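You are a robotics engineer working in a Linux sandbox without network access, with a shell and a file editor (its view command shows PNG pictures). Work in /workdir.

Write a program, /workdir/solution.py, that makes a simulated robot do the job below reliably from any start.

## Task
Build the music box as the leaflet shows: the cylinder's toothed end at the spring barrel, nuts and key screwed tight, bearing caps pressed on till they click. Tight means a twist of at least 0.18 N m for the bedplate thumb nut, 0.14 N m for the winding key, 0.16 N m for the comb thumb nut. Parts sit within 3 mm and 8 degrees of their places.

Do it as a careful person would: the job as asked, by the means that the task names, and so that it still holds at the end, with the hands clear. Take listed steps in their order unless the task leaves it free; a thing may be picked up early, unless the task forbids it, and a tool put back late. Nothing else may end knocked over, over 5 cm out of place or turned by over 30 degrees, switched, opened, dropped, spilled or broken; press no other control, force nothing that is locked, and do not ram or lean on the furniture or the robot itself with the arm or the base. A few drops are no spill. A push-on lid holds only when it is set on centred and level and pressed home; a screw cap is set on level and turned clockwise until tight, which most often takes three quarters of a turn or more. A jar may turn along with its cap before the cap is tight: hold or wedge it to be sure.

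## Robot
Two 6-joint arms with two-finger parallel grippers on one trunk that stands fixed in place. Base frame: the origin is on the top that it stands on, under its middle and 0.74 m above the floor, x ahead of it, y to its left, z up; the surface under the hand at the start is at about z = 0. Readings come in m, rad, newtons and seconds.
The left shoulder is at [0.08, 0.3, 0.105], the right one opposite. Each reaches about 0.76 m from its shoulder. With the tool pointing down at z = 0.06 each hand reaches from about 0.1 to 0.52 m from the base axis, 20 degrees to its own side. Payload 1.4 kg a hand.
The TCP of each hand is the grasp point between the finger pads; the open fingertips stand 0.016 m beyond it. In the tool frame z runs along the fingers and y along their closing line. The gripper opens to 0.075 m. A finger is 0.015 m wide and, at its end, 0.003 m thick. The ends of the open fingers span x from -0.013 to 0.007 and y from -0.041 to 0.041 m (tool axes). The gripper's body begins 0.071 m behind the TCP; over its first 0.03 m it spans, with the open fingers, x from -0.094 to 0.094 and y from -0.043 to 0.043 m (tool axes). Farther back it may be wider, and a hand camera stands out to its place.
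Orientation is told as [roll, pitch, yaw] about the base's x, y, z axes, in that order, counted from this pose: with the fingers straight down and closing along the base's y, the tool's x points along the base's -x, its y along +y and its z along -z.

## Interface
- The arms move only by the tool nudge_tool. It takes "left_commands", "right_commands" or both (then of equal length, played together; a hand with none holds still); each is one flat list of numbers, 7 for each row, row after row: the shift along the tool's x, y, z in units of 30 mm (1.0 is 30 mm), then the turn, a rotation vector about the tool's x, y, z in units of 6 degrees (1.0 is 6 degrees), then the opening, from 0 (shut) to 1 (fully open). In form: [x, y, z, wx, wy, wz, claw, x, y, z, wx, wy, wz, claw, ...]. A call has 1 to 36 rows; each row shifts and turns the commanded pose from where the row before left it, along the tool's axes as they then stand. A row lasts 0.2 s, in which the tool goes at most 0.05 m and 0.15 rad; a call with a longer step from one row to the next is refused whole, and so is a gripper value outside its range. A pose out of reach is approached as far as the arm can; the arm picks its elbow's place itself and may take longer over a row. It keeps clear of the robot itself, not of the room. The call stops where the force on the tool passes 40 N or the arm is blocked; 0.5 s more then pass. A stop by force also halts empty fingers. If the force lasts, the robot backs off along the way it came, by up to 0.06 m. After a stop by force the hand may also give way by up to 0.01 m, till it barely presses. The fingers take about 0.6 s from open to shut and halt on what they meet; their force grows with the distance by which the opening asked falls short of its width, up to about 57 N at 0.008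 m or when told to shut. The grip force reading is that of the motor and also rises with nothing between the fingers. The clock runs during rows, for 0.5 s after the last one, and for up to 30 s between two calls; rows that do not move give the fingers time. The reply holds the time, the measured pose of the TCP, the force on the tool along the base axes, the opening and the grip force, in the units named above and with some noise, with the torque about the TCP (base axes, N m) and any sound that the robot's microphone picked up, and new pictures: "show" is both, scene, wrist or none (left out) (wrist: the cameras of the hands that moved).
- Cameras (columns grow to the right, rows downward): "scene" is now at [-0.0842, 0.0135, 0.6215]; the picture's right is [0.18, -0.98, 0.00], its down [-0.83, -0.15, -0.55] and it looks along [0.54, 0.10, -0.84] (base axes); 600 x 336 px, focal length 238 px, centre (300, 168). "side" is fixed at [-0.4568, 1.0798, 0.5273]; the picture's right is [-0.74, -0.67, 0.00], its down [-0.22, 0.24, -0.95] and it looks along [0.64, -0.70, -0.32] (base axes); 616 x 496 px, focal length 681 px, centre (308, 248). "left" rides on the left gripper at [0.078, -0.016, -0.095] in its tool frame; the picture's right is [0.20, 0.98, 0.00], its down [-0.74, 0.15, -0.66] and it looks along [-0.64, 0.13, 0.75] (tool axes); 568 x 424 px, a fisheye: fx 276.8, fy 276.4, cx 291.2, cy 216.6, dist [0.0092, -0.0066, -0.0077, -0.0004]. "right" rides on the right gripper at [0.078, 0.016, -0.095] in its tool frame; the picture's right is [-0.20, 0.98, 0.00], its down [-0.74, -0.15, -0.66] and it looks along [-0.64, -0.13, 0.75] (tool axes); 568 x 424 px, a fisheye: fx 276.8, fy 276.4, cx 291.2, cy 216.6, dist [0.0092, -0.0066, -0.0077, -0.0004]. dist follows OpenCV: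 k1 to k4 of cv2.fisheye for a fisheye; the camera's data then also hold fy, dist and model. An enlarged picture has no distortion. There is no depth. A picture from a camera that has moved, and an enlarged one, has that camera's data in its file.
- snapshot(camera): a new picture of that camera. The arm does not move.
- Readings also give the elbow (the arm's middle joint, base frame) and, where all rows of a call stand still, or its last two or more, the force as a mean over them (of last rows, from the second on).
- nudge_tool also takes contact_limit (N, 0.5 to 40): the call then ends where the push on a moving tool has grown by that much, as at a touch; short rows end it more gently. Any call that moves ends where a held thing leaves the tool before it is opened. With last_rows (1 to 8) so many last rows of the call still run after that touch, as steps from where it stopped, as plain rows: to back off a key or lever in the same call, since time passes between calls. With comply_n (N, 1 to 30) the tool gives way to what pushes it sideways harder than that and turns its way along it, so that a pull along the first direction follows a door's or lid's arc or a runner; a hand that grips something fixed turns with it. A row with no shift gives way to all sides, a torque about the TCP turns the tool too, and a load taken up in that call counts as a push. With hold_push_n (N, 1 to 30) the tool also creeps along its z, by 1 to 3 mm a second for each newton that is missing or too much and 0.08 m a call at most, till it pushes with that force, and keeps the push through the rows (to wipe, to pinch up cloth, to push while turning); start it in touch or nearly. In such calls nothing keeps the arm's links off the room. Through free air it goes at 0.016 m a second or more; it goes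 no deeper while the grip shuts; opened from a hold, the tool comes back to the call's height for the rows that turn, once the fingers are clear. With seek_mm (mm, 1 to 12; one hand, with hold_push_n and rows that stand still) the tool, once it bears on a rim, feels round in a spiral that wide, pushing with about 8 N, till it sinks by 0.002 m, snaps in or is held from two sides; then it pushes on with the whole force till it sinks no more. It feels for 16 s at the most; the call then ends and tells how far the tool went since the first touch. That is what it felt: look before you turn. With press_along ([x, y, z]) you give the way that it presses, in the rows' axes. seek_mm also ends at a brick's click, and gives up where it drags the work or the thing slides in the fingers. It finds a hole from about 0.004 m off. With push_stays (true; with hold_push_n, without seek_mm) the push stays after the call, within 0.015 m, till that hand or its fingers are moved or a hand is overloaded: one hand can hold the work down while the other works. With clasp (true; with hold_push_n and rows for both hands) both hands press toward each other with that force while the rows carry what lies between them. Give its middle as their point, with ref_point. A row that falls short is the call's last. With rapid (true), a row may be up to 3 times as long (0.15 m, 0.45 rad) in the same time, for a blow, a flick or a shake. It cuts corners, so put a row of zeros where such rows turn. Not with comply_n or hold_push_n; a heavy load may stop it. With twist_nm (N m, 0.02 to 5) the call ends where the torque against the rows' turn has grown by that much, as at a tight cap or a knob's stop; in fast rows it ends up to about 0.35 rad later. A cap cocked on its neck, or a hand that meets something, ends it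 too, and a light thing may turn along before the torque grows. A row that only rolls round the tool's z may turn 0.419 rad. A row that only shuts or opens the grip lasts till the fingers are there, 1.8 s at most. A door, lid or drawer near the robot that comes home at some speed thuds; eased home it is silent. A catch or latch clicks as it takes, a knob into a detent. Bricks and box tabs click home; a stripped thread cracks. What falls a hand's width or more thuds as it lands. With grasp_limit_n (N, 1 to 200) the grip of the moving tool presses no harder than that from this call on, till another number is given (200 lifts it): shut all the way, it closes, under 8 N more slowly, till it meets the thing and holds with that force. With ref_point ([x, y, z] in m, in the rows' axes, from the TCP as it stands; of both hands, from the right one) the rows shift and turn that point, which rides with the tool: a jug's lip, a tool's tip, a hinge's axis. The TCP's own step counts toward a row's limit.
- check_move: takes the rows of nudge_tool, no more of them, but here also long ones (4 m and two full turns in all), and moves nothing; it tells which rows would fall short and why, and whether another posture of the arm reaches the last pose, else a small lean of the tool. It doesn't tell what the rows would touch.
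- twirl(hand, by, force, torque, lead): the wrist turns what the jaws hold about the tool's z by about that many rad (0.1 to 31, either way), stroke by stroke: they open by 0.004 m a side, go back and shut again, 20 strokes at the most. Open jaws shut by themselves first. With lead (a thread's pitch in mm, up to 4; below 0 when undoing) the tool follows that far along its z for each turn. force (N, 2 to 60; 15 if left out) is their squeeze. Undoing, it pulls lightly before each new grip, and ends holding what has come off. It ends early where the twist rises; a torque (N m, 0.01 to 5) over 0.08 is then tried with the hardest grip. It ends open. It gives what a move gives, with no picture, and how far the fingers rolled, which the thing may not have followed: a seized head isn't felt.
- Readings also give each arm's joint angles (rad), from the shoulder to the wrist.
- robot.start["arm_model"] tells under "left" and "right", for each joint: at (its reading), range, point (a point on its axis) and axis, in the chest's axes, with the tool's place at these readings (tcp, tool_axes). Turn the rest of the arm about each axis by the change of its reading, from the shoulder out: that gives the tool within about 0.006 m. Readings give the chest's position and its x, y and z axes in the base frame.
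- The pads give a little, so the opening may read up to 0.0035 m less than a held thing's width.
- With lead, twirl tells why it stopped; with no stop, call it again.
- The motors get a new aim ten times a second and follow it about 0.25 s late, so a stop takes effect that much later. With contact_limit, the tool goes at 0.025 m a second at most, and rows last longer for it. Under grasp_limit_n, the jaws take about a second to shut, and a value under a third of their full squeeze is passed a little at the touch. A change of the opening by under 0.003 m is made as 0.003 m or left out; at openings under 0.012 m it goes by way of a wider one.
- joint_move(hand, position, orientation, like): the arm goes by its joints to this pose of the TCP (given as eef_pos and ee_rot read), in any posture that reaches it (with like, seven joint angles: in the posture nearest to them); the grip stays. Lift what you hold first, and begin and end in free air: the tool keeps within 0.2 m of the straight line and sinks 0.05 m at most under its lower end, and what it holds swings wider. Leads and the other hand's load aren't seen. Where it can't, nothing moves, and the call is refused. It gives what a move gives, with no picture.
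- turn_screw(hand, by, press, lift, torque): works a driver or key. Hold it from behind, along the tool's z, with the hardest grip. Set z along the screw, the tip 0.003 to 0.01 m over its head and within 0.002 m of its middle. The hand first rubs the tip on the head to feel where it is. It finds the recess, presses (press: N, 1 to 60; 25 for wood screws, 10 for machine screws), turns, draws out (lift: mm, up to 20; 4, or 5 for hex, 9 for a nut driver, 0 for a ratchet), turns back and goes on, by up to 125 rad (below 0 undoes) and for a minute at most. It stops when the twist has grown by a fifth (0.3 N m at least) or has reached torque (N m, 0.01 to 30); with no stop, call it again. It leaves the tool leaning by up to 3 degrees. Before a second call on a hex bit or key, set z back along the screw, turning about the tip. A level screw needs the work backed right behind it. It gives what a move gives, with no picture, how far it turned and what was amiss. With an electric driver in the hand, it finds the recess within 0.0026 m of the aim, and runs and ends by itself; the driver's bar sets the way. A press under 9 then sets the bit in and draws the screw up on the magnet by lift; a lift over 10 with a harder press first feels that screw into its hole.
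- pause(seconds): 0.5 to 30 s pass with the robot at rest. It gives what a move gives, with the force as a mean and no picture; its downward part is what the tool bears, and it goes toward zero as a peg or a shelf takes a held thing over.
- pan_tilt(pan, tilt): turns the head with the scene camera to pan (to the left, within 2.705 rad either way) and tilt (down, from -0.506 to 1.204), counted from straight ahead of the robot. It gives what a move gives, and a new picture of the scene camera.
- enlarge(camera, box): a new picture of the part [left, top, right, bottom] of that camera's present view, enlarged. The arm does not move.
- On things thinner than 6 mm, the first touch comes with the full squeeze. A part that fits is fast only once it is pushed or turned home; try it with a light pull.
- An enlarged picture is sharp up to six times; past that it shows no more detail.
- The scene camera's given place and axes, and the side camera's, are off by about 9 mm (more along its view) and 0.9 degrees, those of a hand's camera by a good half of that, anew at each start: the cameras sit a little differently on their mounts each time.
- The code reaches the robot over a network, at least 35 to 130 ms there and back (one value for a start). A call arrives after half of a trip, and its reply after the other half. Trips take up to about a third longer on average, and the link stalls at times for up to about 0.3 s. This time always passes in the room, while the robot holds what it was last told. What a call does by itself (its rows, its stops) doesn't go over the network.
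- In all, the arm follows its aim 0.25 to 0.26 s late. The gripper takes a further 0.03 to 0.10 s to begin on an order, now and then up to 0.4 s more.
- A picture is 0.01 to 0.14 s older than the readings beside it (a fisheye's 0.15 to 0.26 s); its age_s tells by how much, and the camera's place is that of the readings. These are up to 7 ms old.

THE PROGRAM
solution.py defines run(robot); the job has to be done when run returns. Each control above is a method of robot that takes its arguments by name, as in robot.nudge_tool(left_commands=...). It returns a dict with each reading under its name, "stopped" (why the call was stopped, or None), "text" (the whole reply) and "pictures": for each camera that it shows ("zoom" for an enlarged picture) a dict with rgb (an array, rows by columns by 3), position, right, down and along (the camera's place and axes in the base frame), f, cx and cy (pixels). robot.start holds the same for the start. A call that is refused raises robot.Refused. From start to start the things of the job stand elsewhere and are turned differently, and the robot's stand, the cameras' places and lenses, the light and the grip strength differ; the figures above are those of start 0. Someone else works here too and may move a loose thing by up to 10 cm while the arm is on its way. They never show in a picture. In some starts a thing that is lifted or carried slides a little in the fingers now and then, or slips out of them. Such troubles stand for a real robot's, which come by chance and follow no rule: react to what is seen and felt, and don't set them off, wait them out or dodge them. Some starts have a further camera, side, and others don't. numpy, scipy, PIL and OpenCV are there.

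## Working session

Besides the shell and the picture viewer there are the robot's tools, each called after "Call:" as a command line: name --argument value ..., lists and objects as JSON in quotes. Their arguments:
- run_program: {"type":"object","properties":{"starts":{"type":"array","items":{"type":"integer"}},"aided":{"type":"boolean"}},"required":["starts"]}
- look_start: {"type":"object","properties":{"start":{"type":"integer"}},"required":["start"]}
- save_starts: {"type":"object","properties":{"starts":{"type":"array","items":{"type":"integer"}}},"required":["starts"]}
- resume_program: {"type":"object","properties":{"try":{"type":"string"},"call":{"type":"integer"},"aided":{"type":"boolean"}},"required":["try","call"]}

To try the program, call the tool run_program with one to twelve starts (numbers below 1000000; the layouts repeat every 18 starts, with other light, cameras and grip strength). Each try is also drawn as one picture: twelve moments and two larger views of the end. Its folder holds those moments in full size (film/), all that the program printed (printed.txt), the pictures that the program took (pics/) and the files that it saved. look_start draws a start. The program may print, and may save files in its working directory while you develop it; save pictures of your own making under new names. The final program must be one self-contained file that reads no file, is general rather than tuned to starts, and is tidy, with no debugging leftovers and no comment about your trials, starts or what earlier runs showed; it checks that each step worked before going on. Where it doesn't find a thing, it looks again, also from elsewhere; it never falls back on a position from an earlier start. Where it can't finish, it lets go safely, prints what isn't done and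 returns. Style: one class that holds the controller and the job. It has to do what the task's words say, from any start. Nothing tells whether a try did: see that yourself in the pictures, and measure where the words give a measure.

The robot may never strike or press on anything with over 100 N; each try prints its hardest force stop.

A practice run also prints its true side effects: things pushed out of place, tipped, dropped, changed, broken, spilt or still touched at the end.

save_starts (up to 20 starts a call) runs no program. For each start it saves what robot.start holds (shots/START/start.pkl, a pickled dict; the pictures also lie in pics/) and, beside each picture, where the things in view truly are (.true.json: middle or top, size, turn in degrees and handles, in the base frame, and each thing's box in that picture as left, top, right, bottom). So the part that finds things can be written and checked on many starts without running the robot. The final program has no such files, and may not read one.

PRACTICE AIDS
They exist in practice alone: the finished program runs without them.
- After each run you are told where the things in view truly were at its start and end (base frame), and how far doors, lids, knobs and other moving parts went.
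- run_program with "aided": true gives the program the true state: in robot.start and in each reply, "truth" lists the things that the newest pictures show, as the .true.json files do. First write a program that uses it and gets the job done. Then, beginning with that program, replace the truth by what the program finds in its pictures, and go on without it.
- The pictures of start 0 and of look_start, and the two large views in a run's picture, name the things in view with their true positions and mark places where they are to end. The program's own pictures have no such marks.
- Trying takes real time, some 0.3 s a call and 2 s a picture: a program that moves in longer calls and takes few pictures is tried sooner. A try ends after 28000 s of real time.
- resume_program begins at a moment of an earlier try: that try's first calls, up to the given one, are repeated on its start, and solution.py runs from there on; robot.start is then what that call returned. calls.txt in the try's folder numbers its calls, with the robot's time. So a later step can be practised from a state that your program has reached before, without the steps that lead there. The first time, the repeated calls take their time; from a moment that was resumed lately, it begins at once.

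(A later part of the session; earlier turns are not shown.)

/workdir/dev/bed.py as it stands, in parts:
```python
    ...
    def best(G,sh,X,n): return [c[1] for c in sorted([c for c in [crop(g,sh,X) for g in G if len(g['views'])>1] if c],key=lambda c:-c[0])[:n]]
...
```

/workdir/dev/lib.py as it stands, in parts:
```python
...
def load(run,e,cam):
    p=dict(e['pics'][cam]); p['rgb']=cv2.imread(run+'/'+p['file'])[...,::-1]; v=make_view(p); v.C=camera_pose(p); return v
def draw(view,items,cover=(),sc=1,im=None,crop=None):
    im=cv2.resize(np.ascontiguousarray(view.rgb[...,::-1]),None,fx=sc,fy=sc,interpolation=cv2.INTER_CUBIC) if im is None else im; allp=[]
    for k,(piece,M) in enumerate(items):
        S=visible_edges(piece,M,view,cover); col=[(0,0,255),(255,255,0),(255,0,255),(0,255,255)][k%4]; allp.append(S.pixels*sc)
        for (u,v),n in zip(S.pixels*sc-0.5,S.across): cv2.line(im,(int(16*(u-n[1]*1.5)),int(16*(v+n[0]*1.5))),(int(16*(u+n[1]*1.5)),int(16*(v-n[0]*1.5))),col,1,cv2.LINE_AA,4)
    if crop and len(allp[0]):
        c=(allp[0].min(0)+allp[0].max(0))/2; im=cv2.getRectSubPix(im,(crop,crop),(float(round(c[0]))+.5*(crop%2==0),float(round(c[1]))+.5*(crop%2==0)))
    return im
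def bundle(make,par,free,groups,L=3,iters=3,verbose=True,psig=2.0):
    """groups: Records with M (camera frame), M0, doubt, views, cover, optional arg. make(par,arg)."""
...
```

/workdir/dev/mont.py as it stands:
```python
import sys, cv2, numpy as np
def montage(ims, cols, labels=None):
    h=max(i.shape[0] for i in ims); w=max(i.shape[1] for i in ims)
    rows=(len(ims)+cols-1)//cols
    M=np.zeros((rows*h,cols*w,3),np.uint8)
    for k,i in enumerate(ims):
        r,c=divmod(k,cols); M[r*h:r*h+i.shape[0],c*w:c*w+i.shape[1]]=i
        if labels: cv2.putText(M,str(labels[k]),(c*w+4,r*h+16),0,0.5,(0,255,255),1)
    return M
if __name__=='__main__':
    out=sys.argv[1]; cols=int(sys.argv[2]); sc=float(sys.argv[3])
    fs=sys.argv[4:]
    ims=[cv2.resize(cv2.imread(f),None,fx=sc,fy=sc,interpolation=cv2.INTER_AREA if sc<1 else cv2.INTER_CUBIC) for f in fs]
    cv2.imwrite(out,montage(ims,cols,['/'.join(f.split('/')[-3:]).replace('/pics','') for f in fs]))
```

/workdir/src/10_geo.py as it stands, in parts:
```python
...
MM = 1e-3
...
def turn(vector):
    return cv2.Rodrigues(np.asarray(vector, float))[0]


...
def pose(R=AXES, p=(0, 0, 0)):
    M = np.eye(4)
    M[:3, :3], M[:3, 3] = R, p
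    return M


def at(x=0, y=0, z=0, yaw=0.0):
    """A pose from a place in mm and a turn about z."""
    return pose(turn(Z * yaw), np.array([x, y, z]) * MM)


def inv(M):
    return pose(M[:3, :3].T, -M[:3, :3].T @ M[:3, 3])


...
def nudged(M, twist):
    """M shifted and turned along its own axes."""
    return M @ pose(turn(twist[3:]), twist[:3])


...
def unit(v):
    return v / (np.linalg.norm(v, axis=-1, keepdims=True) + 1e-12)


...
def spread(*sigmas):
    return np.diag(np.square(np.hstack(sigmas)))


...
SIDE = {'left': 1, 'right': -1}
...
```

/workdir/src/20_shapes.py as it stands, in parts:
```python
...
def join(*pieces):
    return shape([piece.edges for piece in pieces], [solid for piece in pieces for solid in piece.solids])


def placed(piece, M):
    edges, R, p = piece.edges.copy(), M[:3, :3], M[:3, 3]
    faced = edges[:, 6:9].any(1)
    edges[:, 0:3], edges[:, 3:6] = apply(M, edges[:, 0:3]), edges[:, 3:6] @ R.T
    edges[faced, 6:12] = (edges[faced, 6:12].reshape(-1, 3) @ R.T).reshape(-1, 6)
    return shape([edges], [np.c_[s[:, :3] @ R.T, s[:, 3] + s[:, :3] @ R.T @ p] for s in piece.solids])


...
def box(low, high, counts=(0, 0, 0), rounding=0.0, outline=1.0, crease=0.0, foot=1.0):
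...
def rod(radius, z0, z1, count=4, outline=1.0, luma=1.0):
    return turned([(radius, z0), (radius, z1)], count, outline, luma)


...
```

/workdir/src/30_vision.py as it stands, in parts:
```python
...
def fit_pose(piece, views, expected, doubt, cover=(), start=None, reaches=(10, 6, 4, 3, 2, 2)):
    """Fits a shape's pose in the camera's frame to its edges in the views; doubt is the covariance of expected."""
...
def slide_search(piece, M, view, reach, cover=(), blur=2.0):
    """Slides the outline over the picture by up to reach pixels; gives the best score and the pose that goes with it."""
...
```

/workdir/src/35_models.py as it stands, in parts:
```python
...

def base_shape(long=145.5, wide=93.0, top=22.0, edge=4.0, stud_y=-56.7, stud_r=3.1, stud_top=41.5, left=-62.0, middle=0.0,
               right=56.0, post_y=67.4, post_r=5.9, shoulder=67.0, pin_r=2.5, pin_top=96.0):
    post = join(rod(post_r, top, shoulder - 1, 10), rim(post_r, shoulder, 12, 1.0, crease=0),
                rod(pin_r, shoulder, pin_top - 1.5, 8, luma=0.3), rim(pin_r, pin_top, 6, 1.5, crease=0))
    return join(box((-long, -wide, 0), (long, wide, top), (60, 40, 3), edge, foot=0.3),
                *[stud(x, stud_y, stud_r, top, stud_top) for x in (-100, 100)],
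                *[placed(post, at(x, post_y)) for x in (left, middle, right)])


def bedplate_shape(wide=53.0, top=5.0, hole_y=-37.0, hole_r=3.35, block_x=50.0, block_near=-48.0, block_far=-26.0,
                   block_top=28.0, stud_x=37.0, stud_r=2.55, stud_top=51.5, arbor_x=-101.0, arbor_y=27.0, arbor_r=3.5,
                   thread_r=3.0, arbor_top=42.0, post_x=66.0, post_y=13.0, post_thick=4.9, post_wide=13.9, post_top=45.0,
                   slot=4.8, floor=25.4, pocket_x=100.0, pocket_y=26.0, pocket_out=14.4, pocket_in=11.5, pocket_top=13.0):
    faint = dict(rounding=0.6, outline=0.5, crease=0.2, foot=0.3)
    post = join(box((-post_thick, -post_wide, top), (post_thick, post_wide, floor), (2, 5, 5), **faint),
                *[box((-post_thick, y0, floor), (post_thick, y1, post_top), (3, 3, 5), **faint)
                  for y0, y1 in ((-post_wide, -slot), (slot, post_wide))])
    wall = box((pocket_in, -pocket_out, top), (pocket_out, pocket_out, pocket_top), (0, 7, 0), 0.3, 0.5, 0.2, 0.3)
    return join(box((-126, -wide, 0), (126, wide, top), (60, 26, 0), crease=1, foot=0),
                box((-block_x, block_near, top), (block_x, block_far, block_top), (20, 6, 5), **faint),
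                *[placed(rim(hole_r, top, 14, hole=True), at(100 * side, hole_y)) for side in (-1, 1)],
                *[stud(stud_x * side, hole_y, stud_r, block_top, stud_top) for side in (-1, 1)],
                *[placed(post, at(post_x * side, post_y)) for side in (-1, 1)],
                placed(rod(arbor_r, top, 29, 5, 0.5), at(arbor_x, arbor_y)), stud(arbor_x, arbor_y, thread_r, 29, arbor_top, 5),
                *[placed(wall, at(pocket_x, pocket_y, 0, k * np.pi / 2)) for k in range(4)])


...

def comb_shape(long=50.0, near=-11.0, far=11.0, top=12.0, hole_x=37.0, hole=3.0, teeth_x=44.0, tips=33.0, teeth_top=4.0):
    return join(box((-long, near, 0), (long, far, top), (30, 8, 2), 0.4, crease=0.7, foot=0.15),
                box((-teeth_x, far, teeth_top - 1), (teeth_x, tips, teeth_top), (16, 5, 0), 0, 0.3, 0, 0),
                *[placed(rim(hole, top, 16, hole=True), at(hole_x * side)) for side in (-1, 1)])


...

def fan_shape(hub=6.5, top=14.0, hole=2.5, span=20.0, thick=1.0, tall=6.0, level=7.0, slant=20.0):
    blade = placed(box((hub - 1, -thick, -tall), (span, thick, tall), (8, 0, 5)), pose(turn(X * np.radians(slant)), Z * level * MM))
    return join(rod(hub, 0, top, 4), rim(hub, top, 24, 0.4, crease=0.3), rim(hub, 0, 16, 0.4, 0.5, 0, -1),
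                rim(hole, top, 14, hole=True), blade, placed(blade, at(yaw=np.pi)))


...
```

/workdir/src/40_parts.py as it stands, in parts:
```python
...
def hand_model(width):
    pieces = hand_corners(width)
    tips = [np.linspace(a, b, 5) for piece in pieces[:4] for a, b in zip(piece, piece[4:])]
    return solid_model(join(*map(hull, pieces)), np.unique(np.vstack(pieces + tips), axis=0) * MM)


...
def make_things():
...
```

```bash
cd /workdir; cat > dev/a12.py <<'E'
from lib import *; import inspect
def defaults(f): return {k:v.default for k,v in inspect.signature(f).parameters.items() if v.default is not inspect._empty}
def own_cover(e,h,last): return placed(hand_model(round(last[h+'_grip_width']*1e3)),inv(e['mount'][h])).solids[:-1]
def groups(run,name,tags=None):
    log=pickle.load(open(run+'/log.pkl','rb')); G=[]
    for i,e in enumerate(log):
        if 'left_eef_pos' in e: last,le=e,e
        for h,n,M,q in e.get('fits',[]):
            if n==name and h in SIDE and h in le['pics']:
                views=[load(run,le,h)]+([load(run,e,'zoom')] if 'zoom' in e['pics'] else [])
                G.append(Record(M=M,M0=M,doubt=spread([.02]*3,[.1]*3),views=views,cover=own_cover(le,h,le),e=le,h=h,run=run))
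    return G
if __name__=='__main__':
    G=groups('runs/012_start13','base'); par=defaults(base_shape)
    for L in (8,5,3): par=bundle(lambda d,a:base_shape(**d),par,list(par),G,L,2,L<4)
    B=groups('runs/012_start13','bedplate')
    for run,o in pickle.load(open('dev/calib2.pkl','rb')).items():
        log=pickle.load(open(run+'/log.pkl','rb')); es=[(i,e) for i,e in enumerate(log) if e['tag']=='bed' and 'left' in e['pics']]
        for (i,e),g in list(zip(es,o[0]))[24:]:
            M=g['B']@at(z=-5); B.append(Record(M=M,M0=M,doubt=spread([.02]*3,[.1]*3),views=[load(run,e,'left'),load(run,log[i+1],'zoom')],cover=placed(hand_model(75),inv(o[1])).solids[:-1]))
    bp=defaults(bedplate_shape)
    for L in (10,6,3): bp=bundle(lambda d,a:bedplate_shape(**d),bp,[k for k in bp if k!='top'],B,L,2,L<4)
    pickle.dump((par,bp,[(g.h,g.e,g.M,'base') for g in G]+[(g.h,g.e,g.M,'bedplate') for g in B[:5]]),open('dev/fit12.pkl','wb'))
E
python3 dev/a12.py; python3 - <<'E'
import sys; sys.path.insert(0,'/workdir/dev')
from lib import *
run='/workdir/runs/012_start13'; log=pickle.load(open(run+'/log.pkl','rb')); ims=[];lab=[]
for i,e in enumerate(log):
    if 'zoom' in e['pics'] and e['tag'] not in('base',) and log[i-1]['pics']:
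        h=list(log[i-1]['pics'])[0]; C=e['cam'][h]
        if C[2,3]<0.085:
            ims.append(cv2.resize(cv2.imread(run+'/'+e['pics']['zoom']['file'])[104:464,104:464],None,fx=.75,fy=.75,interpolation=cv2.INTER_AREA)); lab.append('%d %s'%(e['n'],e['tag'][-12:]))
print(len(ims)); cv2.imwrite('/workdir/dev/m1.png',montage(ims,7,lab))
E
```

```text
mad 0.21 long=144.58(0.21) wide=94.69(0.44) top=21.12(0.79) edge=2.24(1.11) stud_y=-57.66(0.40) stud_r=3.06(0.03) stud_top=41.93(0.61) left=-61.82(0.14) middle=0.15(0.11) right=56.14(0.13) post_y=66.29(0.40) post_r=5.87(0.02) shoulder=67.94(0.62) pin_r=2.47(0.02) pin_top=96.48(0.63)
mad 0.27 wide=52.96(0.03) hole_y=-37.06(0.04) hole_r=3.69(0.02) block_x=49.94(0.05) block_near=-48.21(0.07) block_far=-26.01(0.06) block_top=27.86(0.07) stud_x=36.97(0.03) stud_r=2.52(0.01) stud_top=51.86(0.06) arbor_x=-101.00(0.04) arbor_y=27.06(0.06) arbor_r=3.48(0.04) thread_r=3.01(0.02) arbor_top=42.02(0.09) post_x=65.98(0.03) post_y=13.05(0.05) post_thick=4.86(0.02) post_wide=13.96(0.04) post_top=44.93(0.05) slot=4.80(0.04) floor=25.22(0.10) pocket_x=101.08(0.05) pocket_y=27.09(0.06) pocket_out=14.50(0.05) pocket_in=11.68(0.04) pocket_top=12.92(0.07)
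32
```

View /workdir/dev/m1.png

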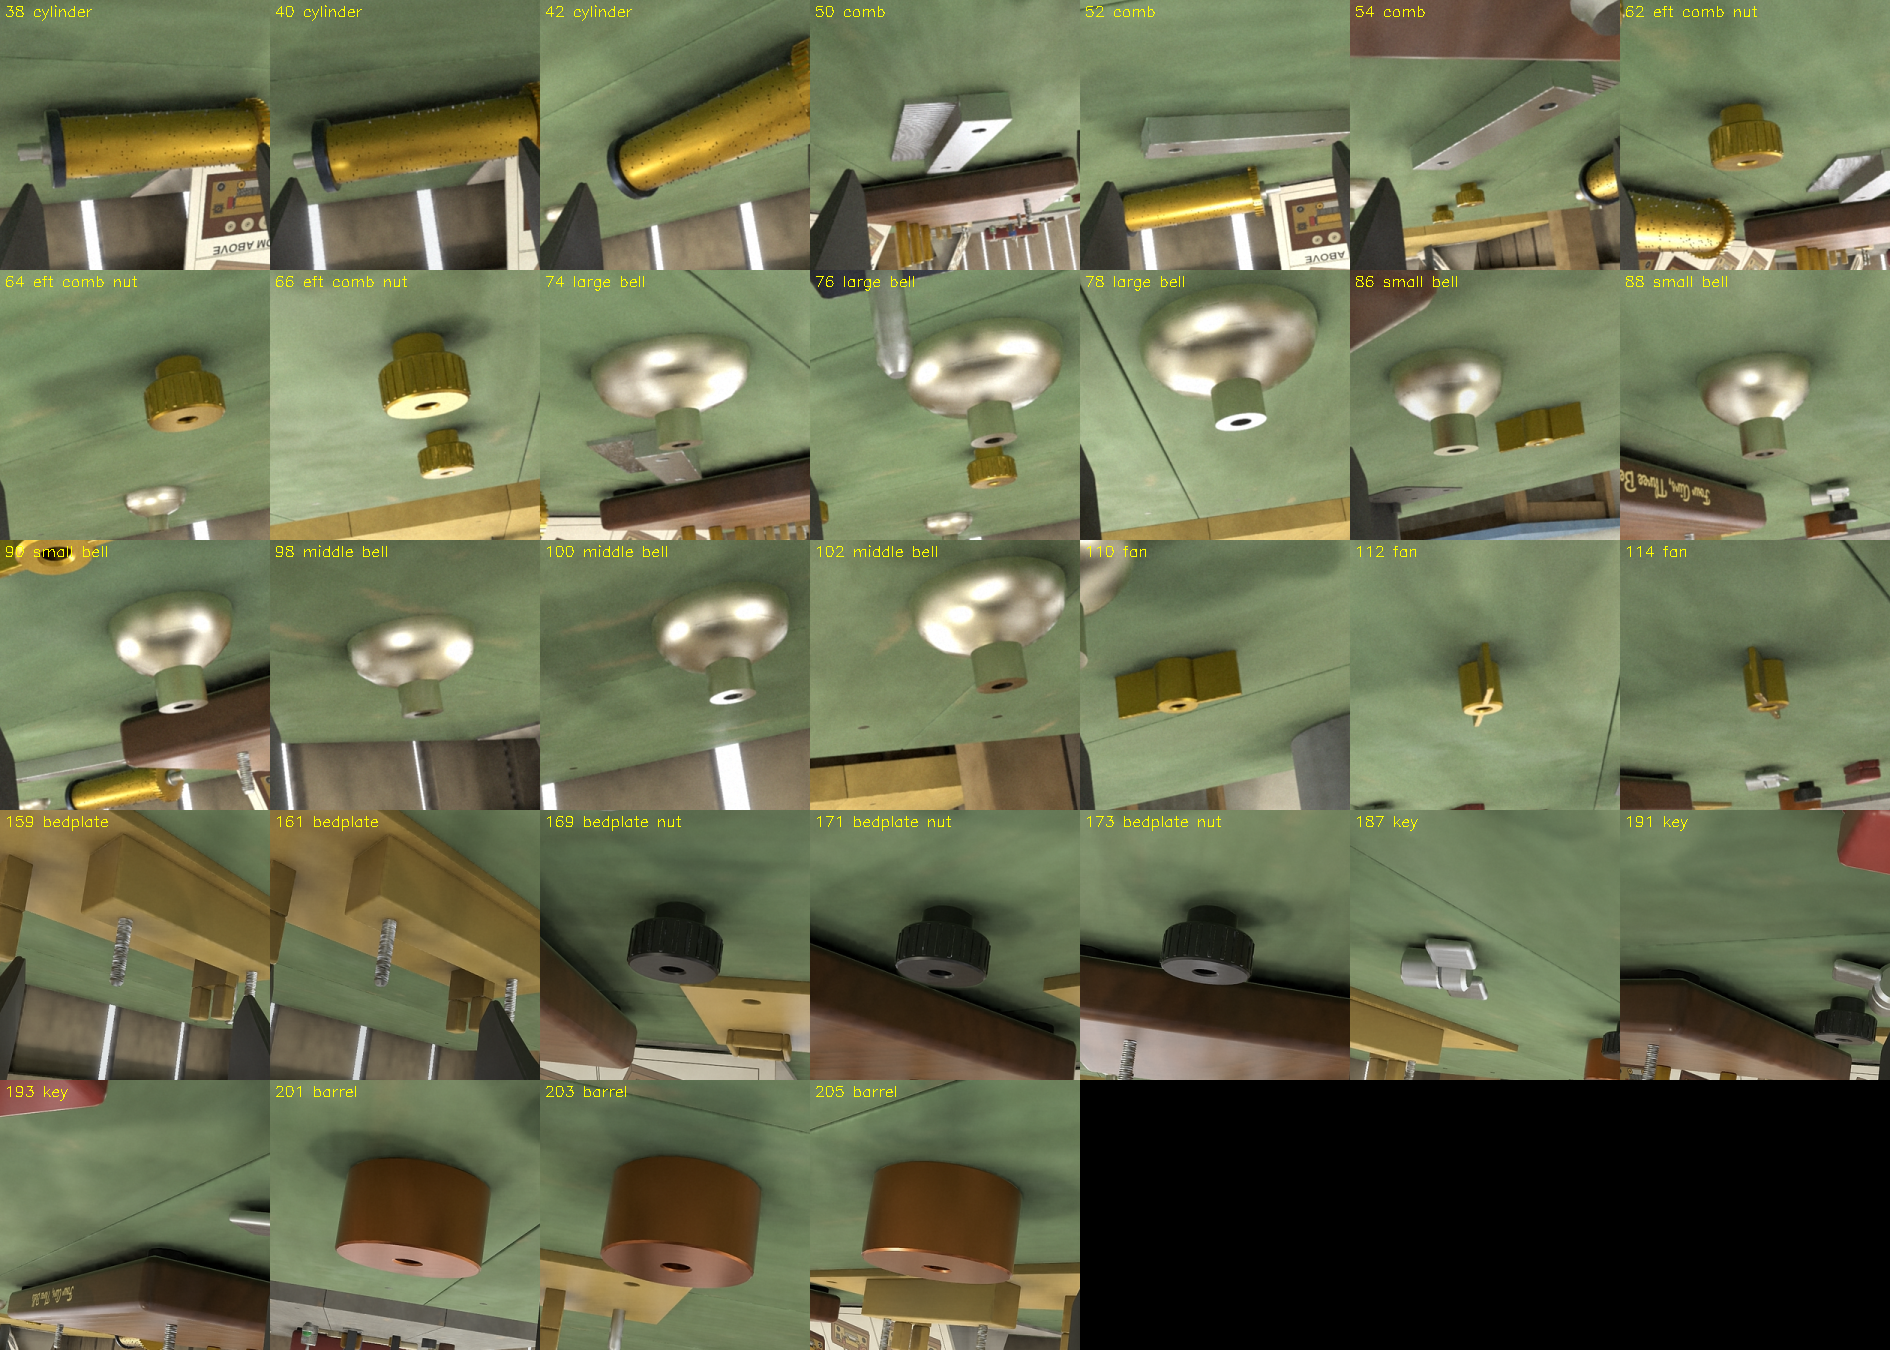

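```bash
cd /workdir; python3 - <<'E'
p='src/35_models.py'; s=open(p).read()
a=s.index('def base_shape'); b=s.index('    post = join(rod(post_r')
s=s[:a]+'''def base_shape(long=145.0, wide=95.0, top=22.0, edge=3.0, stud_y=-57.0, stud_r=3.05, stud_top=42.5, left=-62.0, middle=0.0,
               right=56.0, post_y=67.0, post_r=5.9, shoulder=68.5, pin_r=2.5, pin_top=97.0):
'''+s[b:]
a=s.index('def bedplate_shape'); b=s.index('    faint = dict')
s=s[:a]+'''def bedplate_shape(wide=53.0, top=5.0, hole_y=-37.0, hole_r=3.7, block_x=50.0, block_near=-48.1, block_far=-26.0,
                   block_top=27.9, stud_x=37.0, stud_r=2.5, stud_top=51.9, arbor_x=-101.0, arbor_y=27.0, arbor_r=3.5,
                   thread_r=3.0, arbor_top=42.0, post_x=66.0, post_y=13.0, post_thick=4.9, post_wide=14.0, post_top=45.0,
                   slot=4.8, floor=25.2, pocket_x=101.0, pocket_y=27.0, pocket_out=14.5, pocket_in=11.7, pocket_top=13.0):
'''+s[b:]
s=s.replace("teeth_top=4.0","teeth_top=3.0").replace("level=7.0, slant=20.0","level=7.0").replace(
"    blade = placed(box((hub - 1, -thick, -tall), (span, thick, tall), (8, 0, 5)), pose(turn(X * np.radians(slant)), Z * level * MM))",
"    blade = box((hub - 1, -thick, level - tall), (span, thick, level + tall), (8, 0, 5))")
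open(p,'w').write(s)
E
cat > dev/a13.py <<'E'
from a12 import *
run='runs/012_start13'; log=pickle.load(open(run+'/log.pkl','rb')); T=make_things()
def part_groups(name,shape0):
    G=[]
    for i,e in enumerate(log):
        if e['tag']==name and 'zoom' in e['pics'] and log[i-1]['pics'] and not(name=='key' and e['n']>188):
            le=log[i-1]; h=list(le['pics'])[0]; z=load(run,e,'zoom'); M0=inv(e['cam'][h])@e['things'][name][1]; cov=own_cover(le,h,le)
            d=spread([.01]*3,[.012]*3); best=max((slide_search(shape0,nudged(M0,np.r_[unit(inv(M0)[:3,3])*k,0,0,0]),z,130,cov,3.0) for k in (-.016,-.008,0,.008,.016)),key=lambda s:s[0])
            M1=pose(M0[:3,:3],best[1][:3,3]); f=fit_pose(shape0,[z],M1,d,cov,reaches=(14,10,8,6,4))
            G.append(Record(M=f.pose,M0=M1,doubt=d,views=[z],cover=cov,C=e['cam'][h]))
    return G
JOBS={'cylinder':(cylinder_shape,{},['end']),'comb':(comb_shape,{},['hole_x','near']),'left comb nut':(nut_shape,dict(radius=11.5),['radius']),'left bedplate nut':(nut_shape,dict(radius=13),['radius']),
 'large bell':(bell_shape,dict(radius=25),['radius','top']),'middle bell':(bell_shape,dict(radius=21.5),['radius','top']),'small bell':(bell_shape,dict(radius=18),['radius','top']),'fan':(fan_shape,{},['span','top']),'governor':(governor_shape,{},['half','pin_top']),
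 'left cap':(cap_shape,{},['long']),'key':(key_shape,{},['span','top']),'barrel':(barrel_shape,{},['radius'])}
ims=[]
for name in sys.argv[1:] or JOBS:
    f,kw,fixed=JOBS[name]; par={**defaults(f),**kw}; G=part_groups(name,f(**par)); print(name,len(G),end=' ')
    if 'nut' in name: fixed=fixed+['top']
    for L in (12,8,5,3): par=bundle(lambda d,a:f(**d),par,[k for k in par if k not in fixed],G,L,2,L<4)
    print('   share',np.array([g.share for g in G]),'z',np.array([(g.C@g.M)[2,3] for g in G])*1e3)
    for g in (G[0],G[-1]): ims.append(cv2.resize(draw(g.views[0],[(f(**par),g.M)],g.cover,1,crop=560 if name in('cylinder','comb') else 300),(300,300),interpolation=cv2.INTER_AREA))
cv2.imwrite('dev/m1.png',montage(ims,6))
E
python3 dev/a13.py
```

```text
cylinder 3 mad 0.28 drum=15.79(0.08) gear_r=20.76(0.29) gear_in=-55.09(0.50) gear_out=-55.28(0.50) disc_r=19.57(0.21) disc_in=49.12(0.26) disc_out=55.52(0.25) axle_r=4.17(0.20)
   share [0.74 0.75 0.74] z [6.19 6.73 6.85]
comb 6 mad 0.21 long=50.09(0.13) far=11.02(0.12) top=11.41(0.32) hole=3.09(0.05) teeth_x=48.54(0.69) tips=32.89(0.44) teeth_top=1.67(0.48)
   share [0.92 0.97 0.9  0.94 0.31 0.37] z [-6.86 -6.3  -7.53 -8.41 19.05 28.02]
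left comb nut 6 mad 0.43 neck=6.19(0.24) under=8.11(0.17) hole=2.71(0.05) flank=0.06(0.10)
   share [0.77 0.88 0.88 0.34 0.79 0.59] z [-7.39 -7.34 -7.23 12.27 -7.04 -6.83]
left bedplate nut 6 mad 0.55 neck=7.31(0.17) under=7.56(0.18) hole=3.82(0.09) flank=0.48(0.10)
   share [0.68 0.66 0.94 0.76 0.62 0.83] z [-4.85 -4.11 -5.81 -4.56 -3.73 -3.73]
large bell 6 mad 0.41 lip=2.35(0.55) dome=12.56(1.00) knob=7.13(0.05) hole=2.82(0.04)
   share [0.94 0.73 0.93 0.23 0.57 0.81] z [ -6.9   -9.4   -6.41   8.72 -11.46  -6.09]
middle bell 6 mad 0.32 lip=3.19(0.45) dome=12.27(0.77) knob=8.12(0.06) hole=3.19(0.05)
   share [0.8  0.7  0.8  0.55 0.76 0.78] z [-21.7  -24.38 -23.72  -7.26 -16.34 -13.2 ]
small bell 6 mad 0.22 lip=1.77(0.57) dome=14.86(0.84) knob=7.11(0.05) hole=2.79(0.04)
   share [0.89 0.92 0.95 0.46 0.85 0.64] z [-3.77 -4.31 -5.09 24.47 -4.59 -6.18]
fan 6 mad 0.37 hub=6.65(0.07) hole=2.39(0.06) thick=1.18(0.08) tall=6.63(0.09) level=7.36(0.09)
   share [0.86 0.83 0.88 0.64 0.71 0.7 ] z [-6.38 -8.52 -6.24 -6.14 -6.39 -5.12]Traceback (most recent call last):
  File "/workdir/dev/a13.py", line 17, in <module>
    f,kw,fixed=JOBS[name]; par={**defaults(f),**kw}; G=part_groups(name,f(**par)); print(name,len(G),end=' ')
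                                                       ~~~~~~~~~~~^^^^^^^^^^^^^^^
  File "/workdir/dev/a13.py", line 7, in part_groups
    le=log[i-1]; h=list(le['pics'])[0]; z=load(run,e,'zoom'); M0=inv(e['cam'][h])@e['things'][name][1]; cov=own_cover(le,h,le)
                                                                                                            ~~~~~~~~~^^^^^^^^^
  File "/workdir/dev/a12.py", line 3, in own_cover
    def own_cover(e,h,last): return placed(hand_model(round(last[h+'_grip_width']*1e3)),inv(e['mount'][h])).solids[:-1]
                                                            ~~~~^^^^^^^^^^^^^^^^^
KeyError: 'right_grip_width'
```

View /workdir/dev/m1.png

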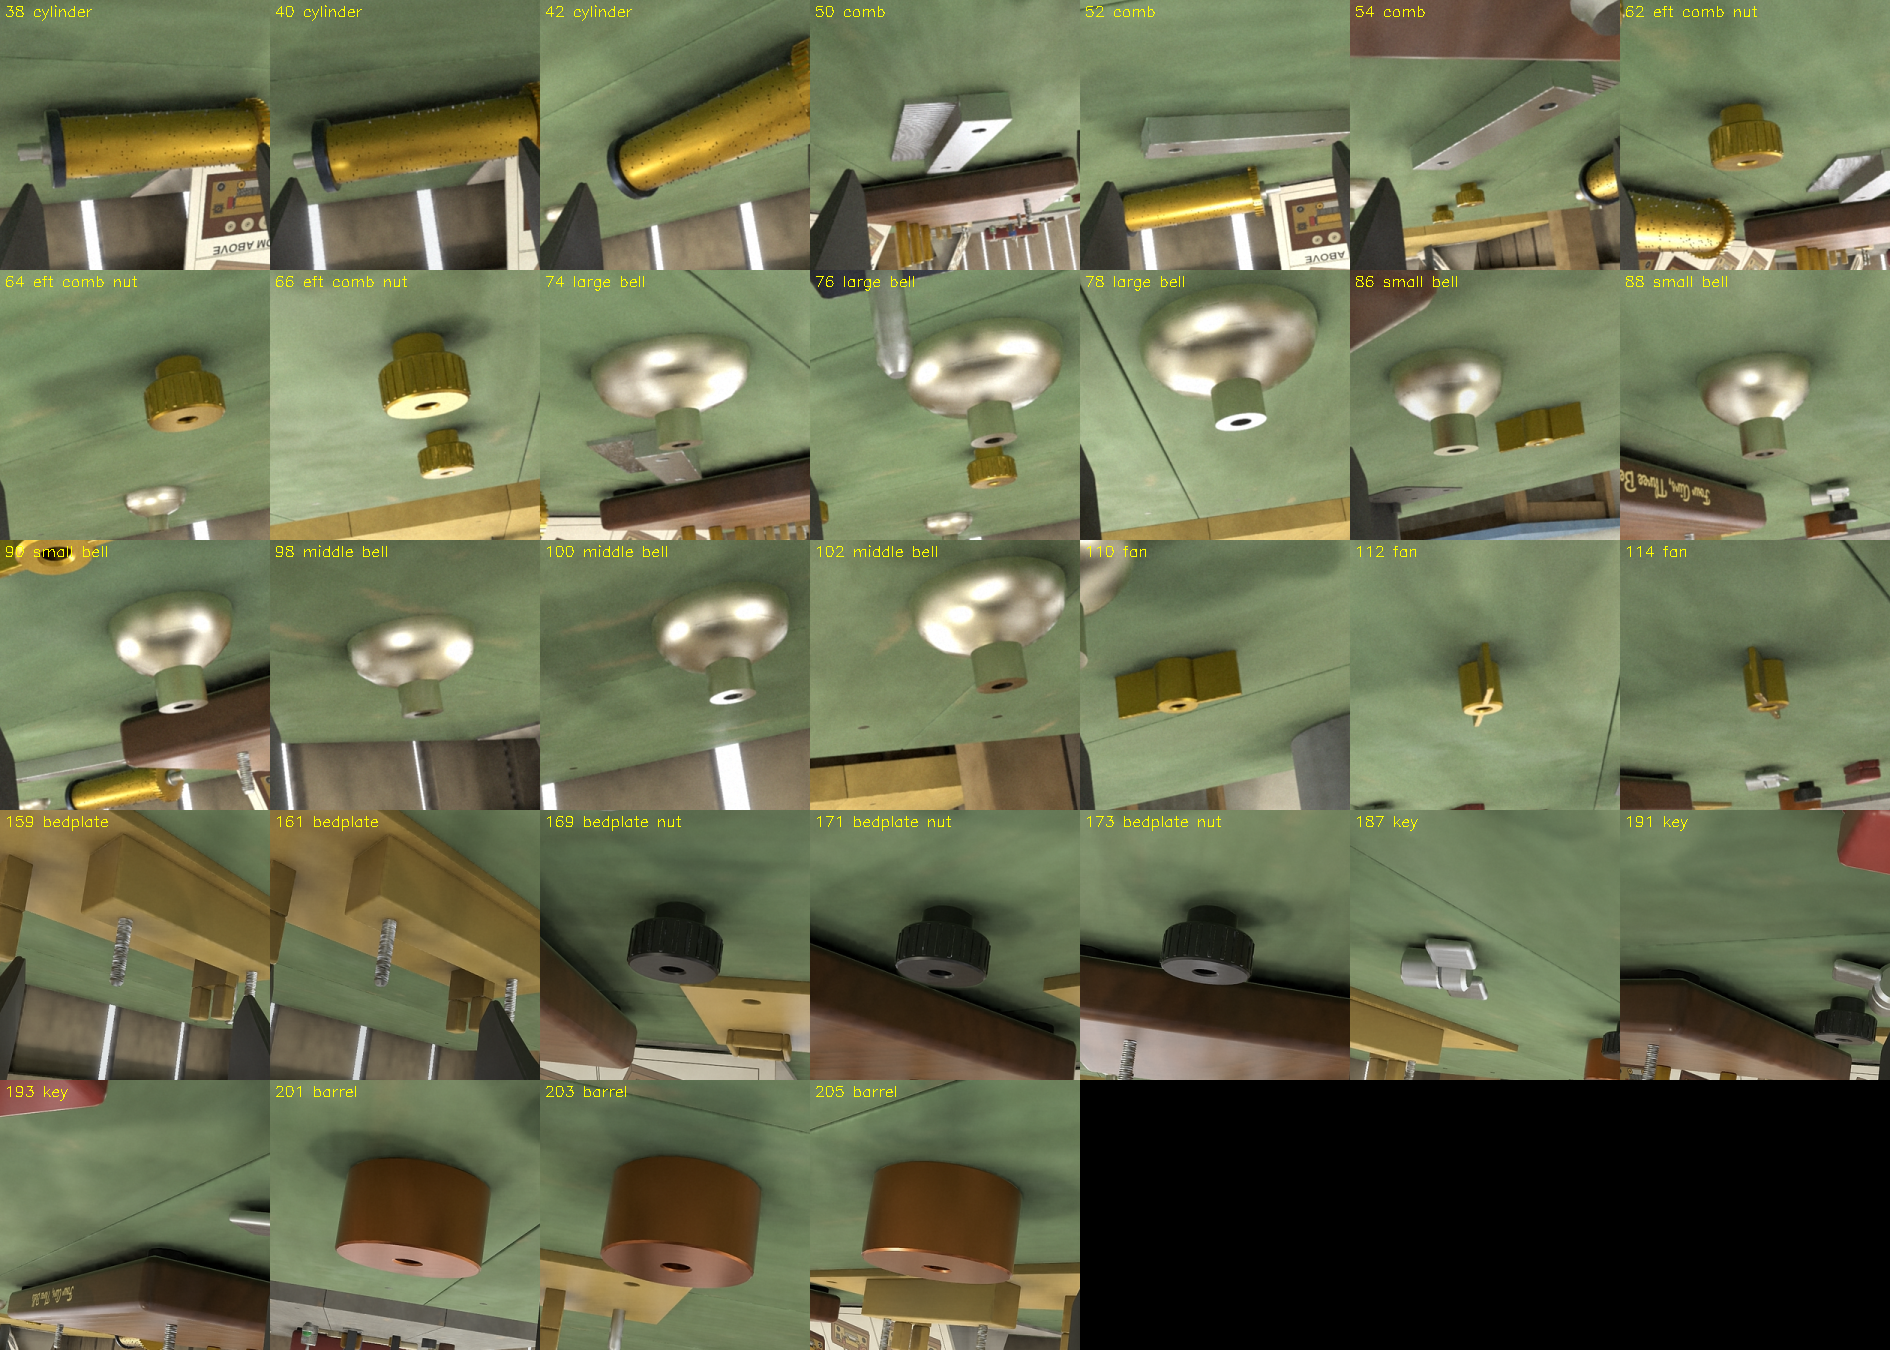

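```bash
cd /workdir && wc -l src/* dev/*.py && ls runs
```

```text
    17 src/00_head.py
   144 src/10_geo.py
   121 src/20_shapes.py
   137 src/30_vision.py
   113 src/35_models.py
    90 src/40_parts.py
   263 src/50_core.py
   210 src/60_see.py
    10 dev/a1.py
    17 dev/a10.py
    10 dev/a11.py
    23 dev/a12.py
    22 dev/a13.py
    17 dev/a2.py
    11 dev/a3.py
    14 dev/a4.py
    10 dev/a5.py
    26 dev/a6.py
    11 dev/a7.py
    34 dev/a8.py
    24 dev/a9.py
    39 dev/ba.py
    60 dev/bed.py
     4 dev/build.py
    30 dev/finger.py
   130 dev/fit.py
   133 dev/geo.py
    59 dev/harness.py
    45 dev/kin.py
    44 dev/lib.py
    14 dev/mont.py
    18 dev/plot.py
    16 dev/stats.py
    18 dev/ws.py
    29 dev/x_parts.py
     6 dev/x_survey.py
  1969 total
002_start0
003_start10
004_start0
004_start1
005_start0
005_start1
006_start10
007_start1
007_start10
008_start1
008_start10
009_start0
010_start3
010_start4
010_start5
011_start13
012_start13
```

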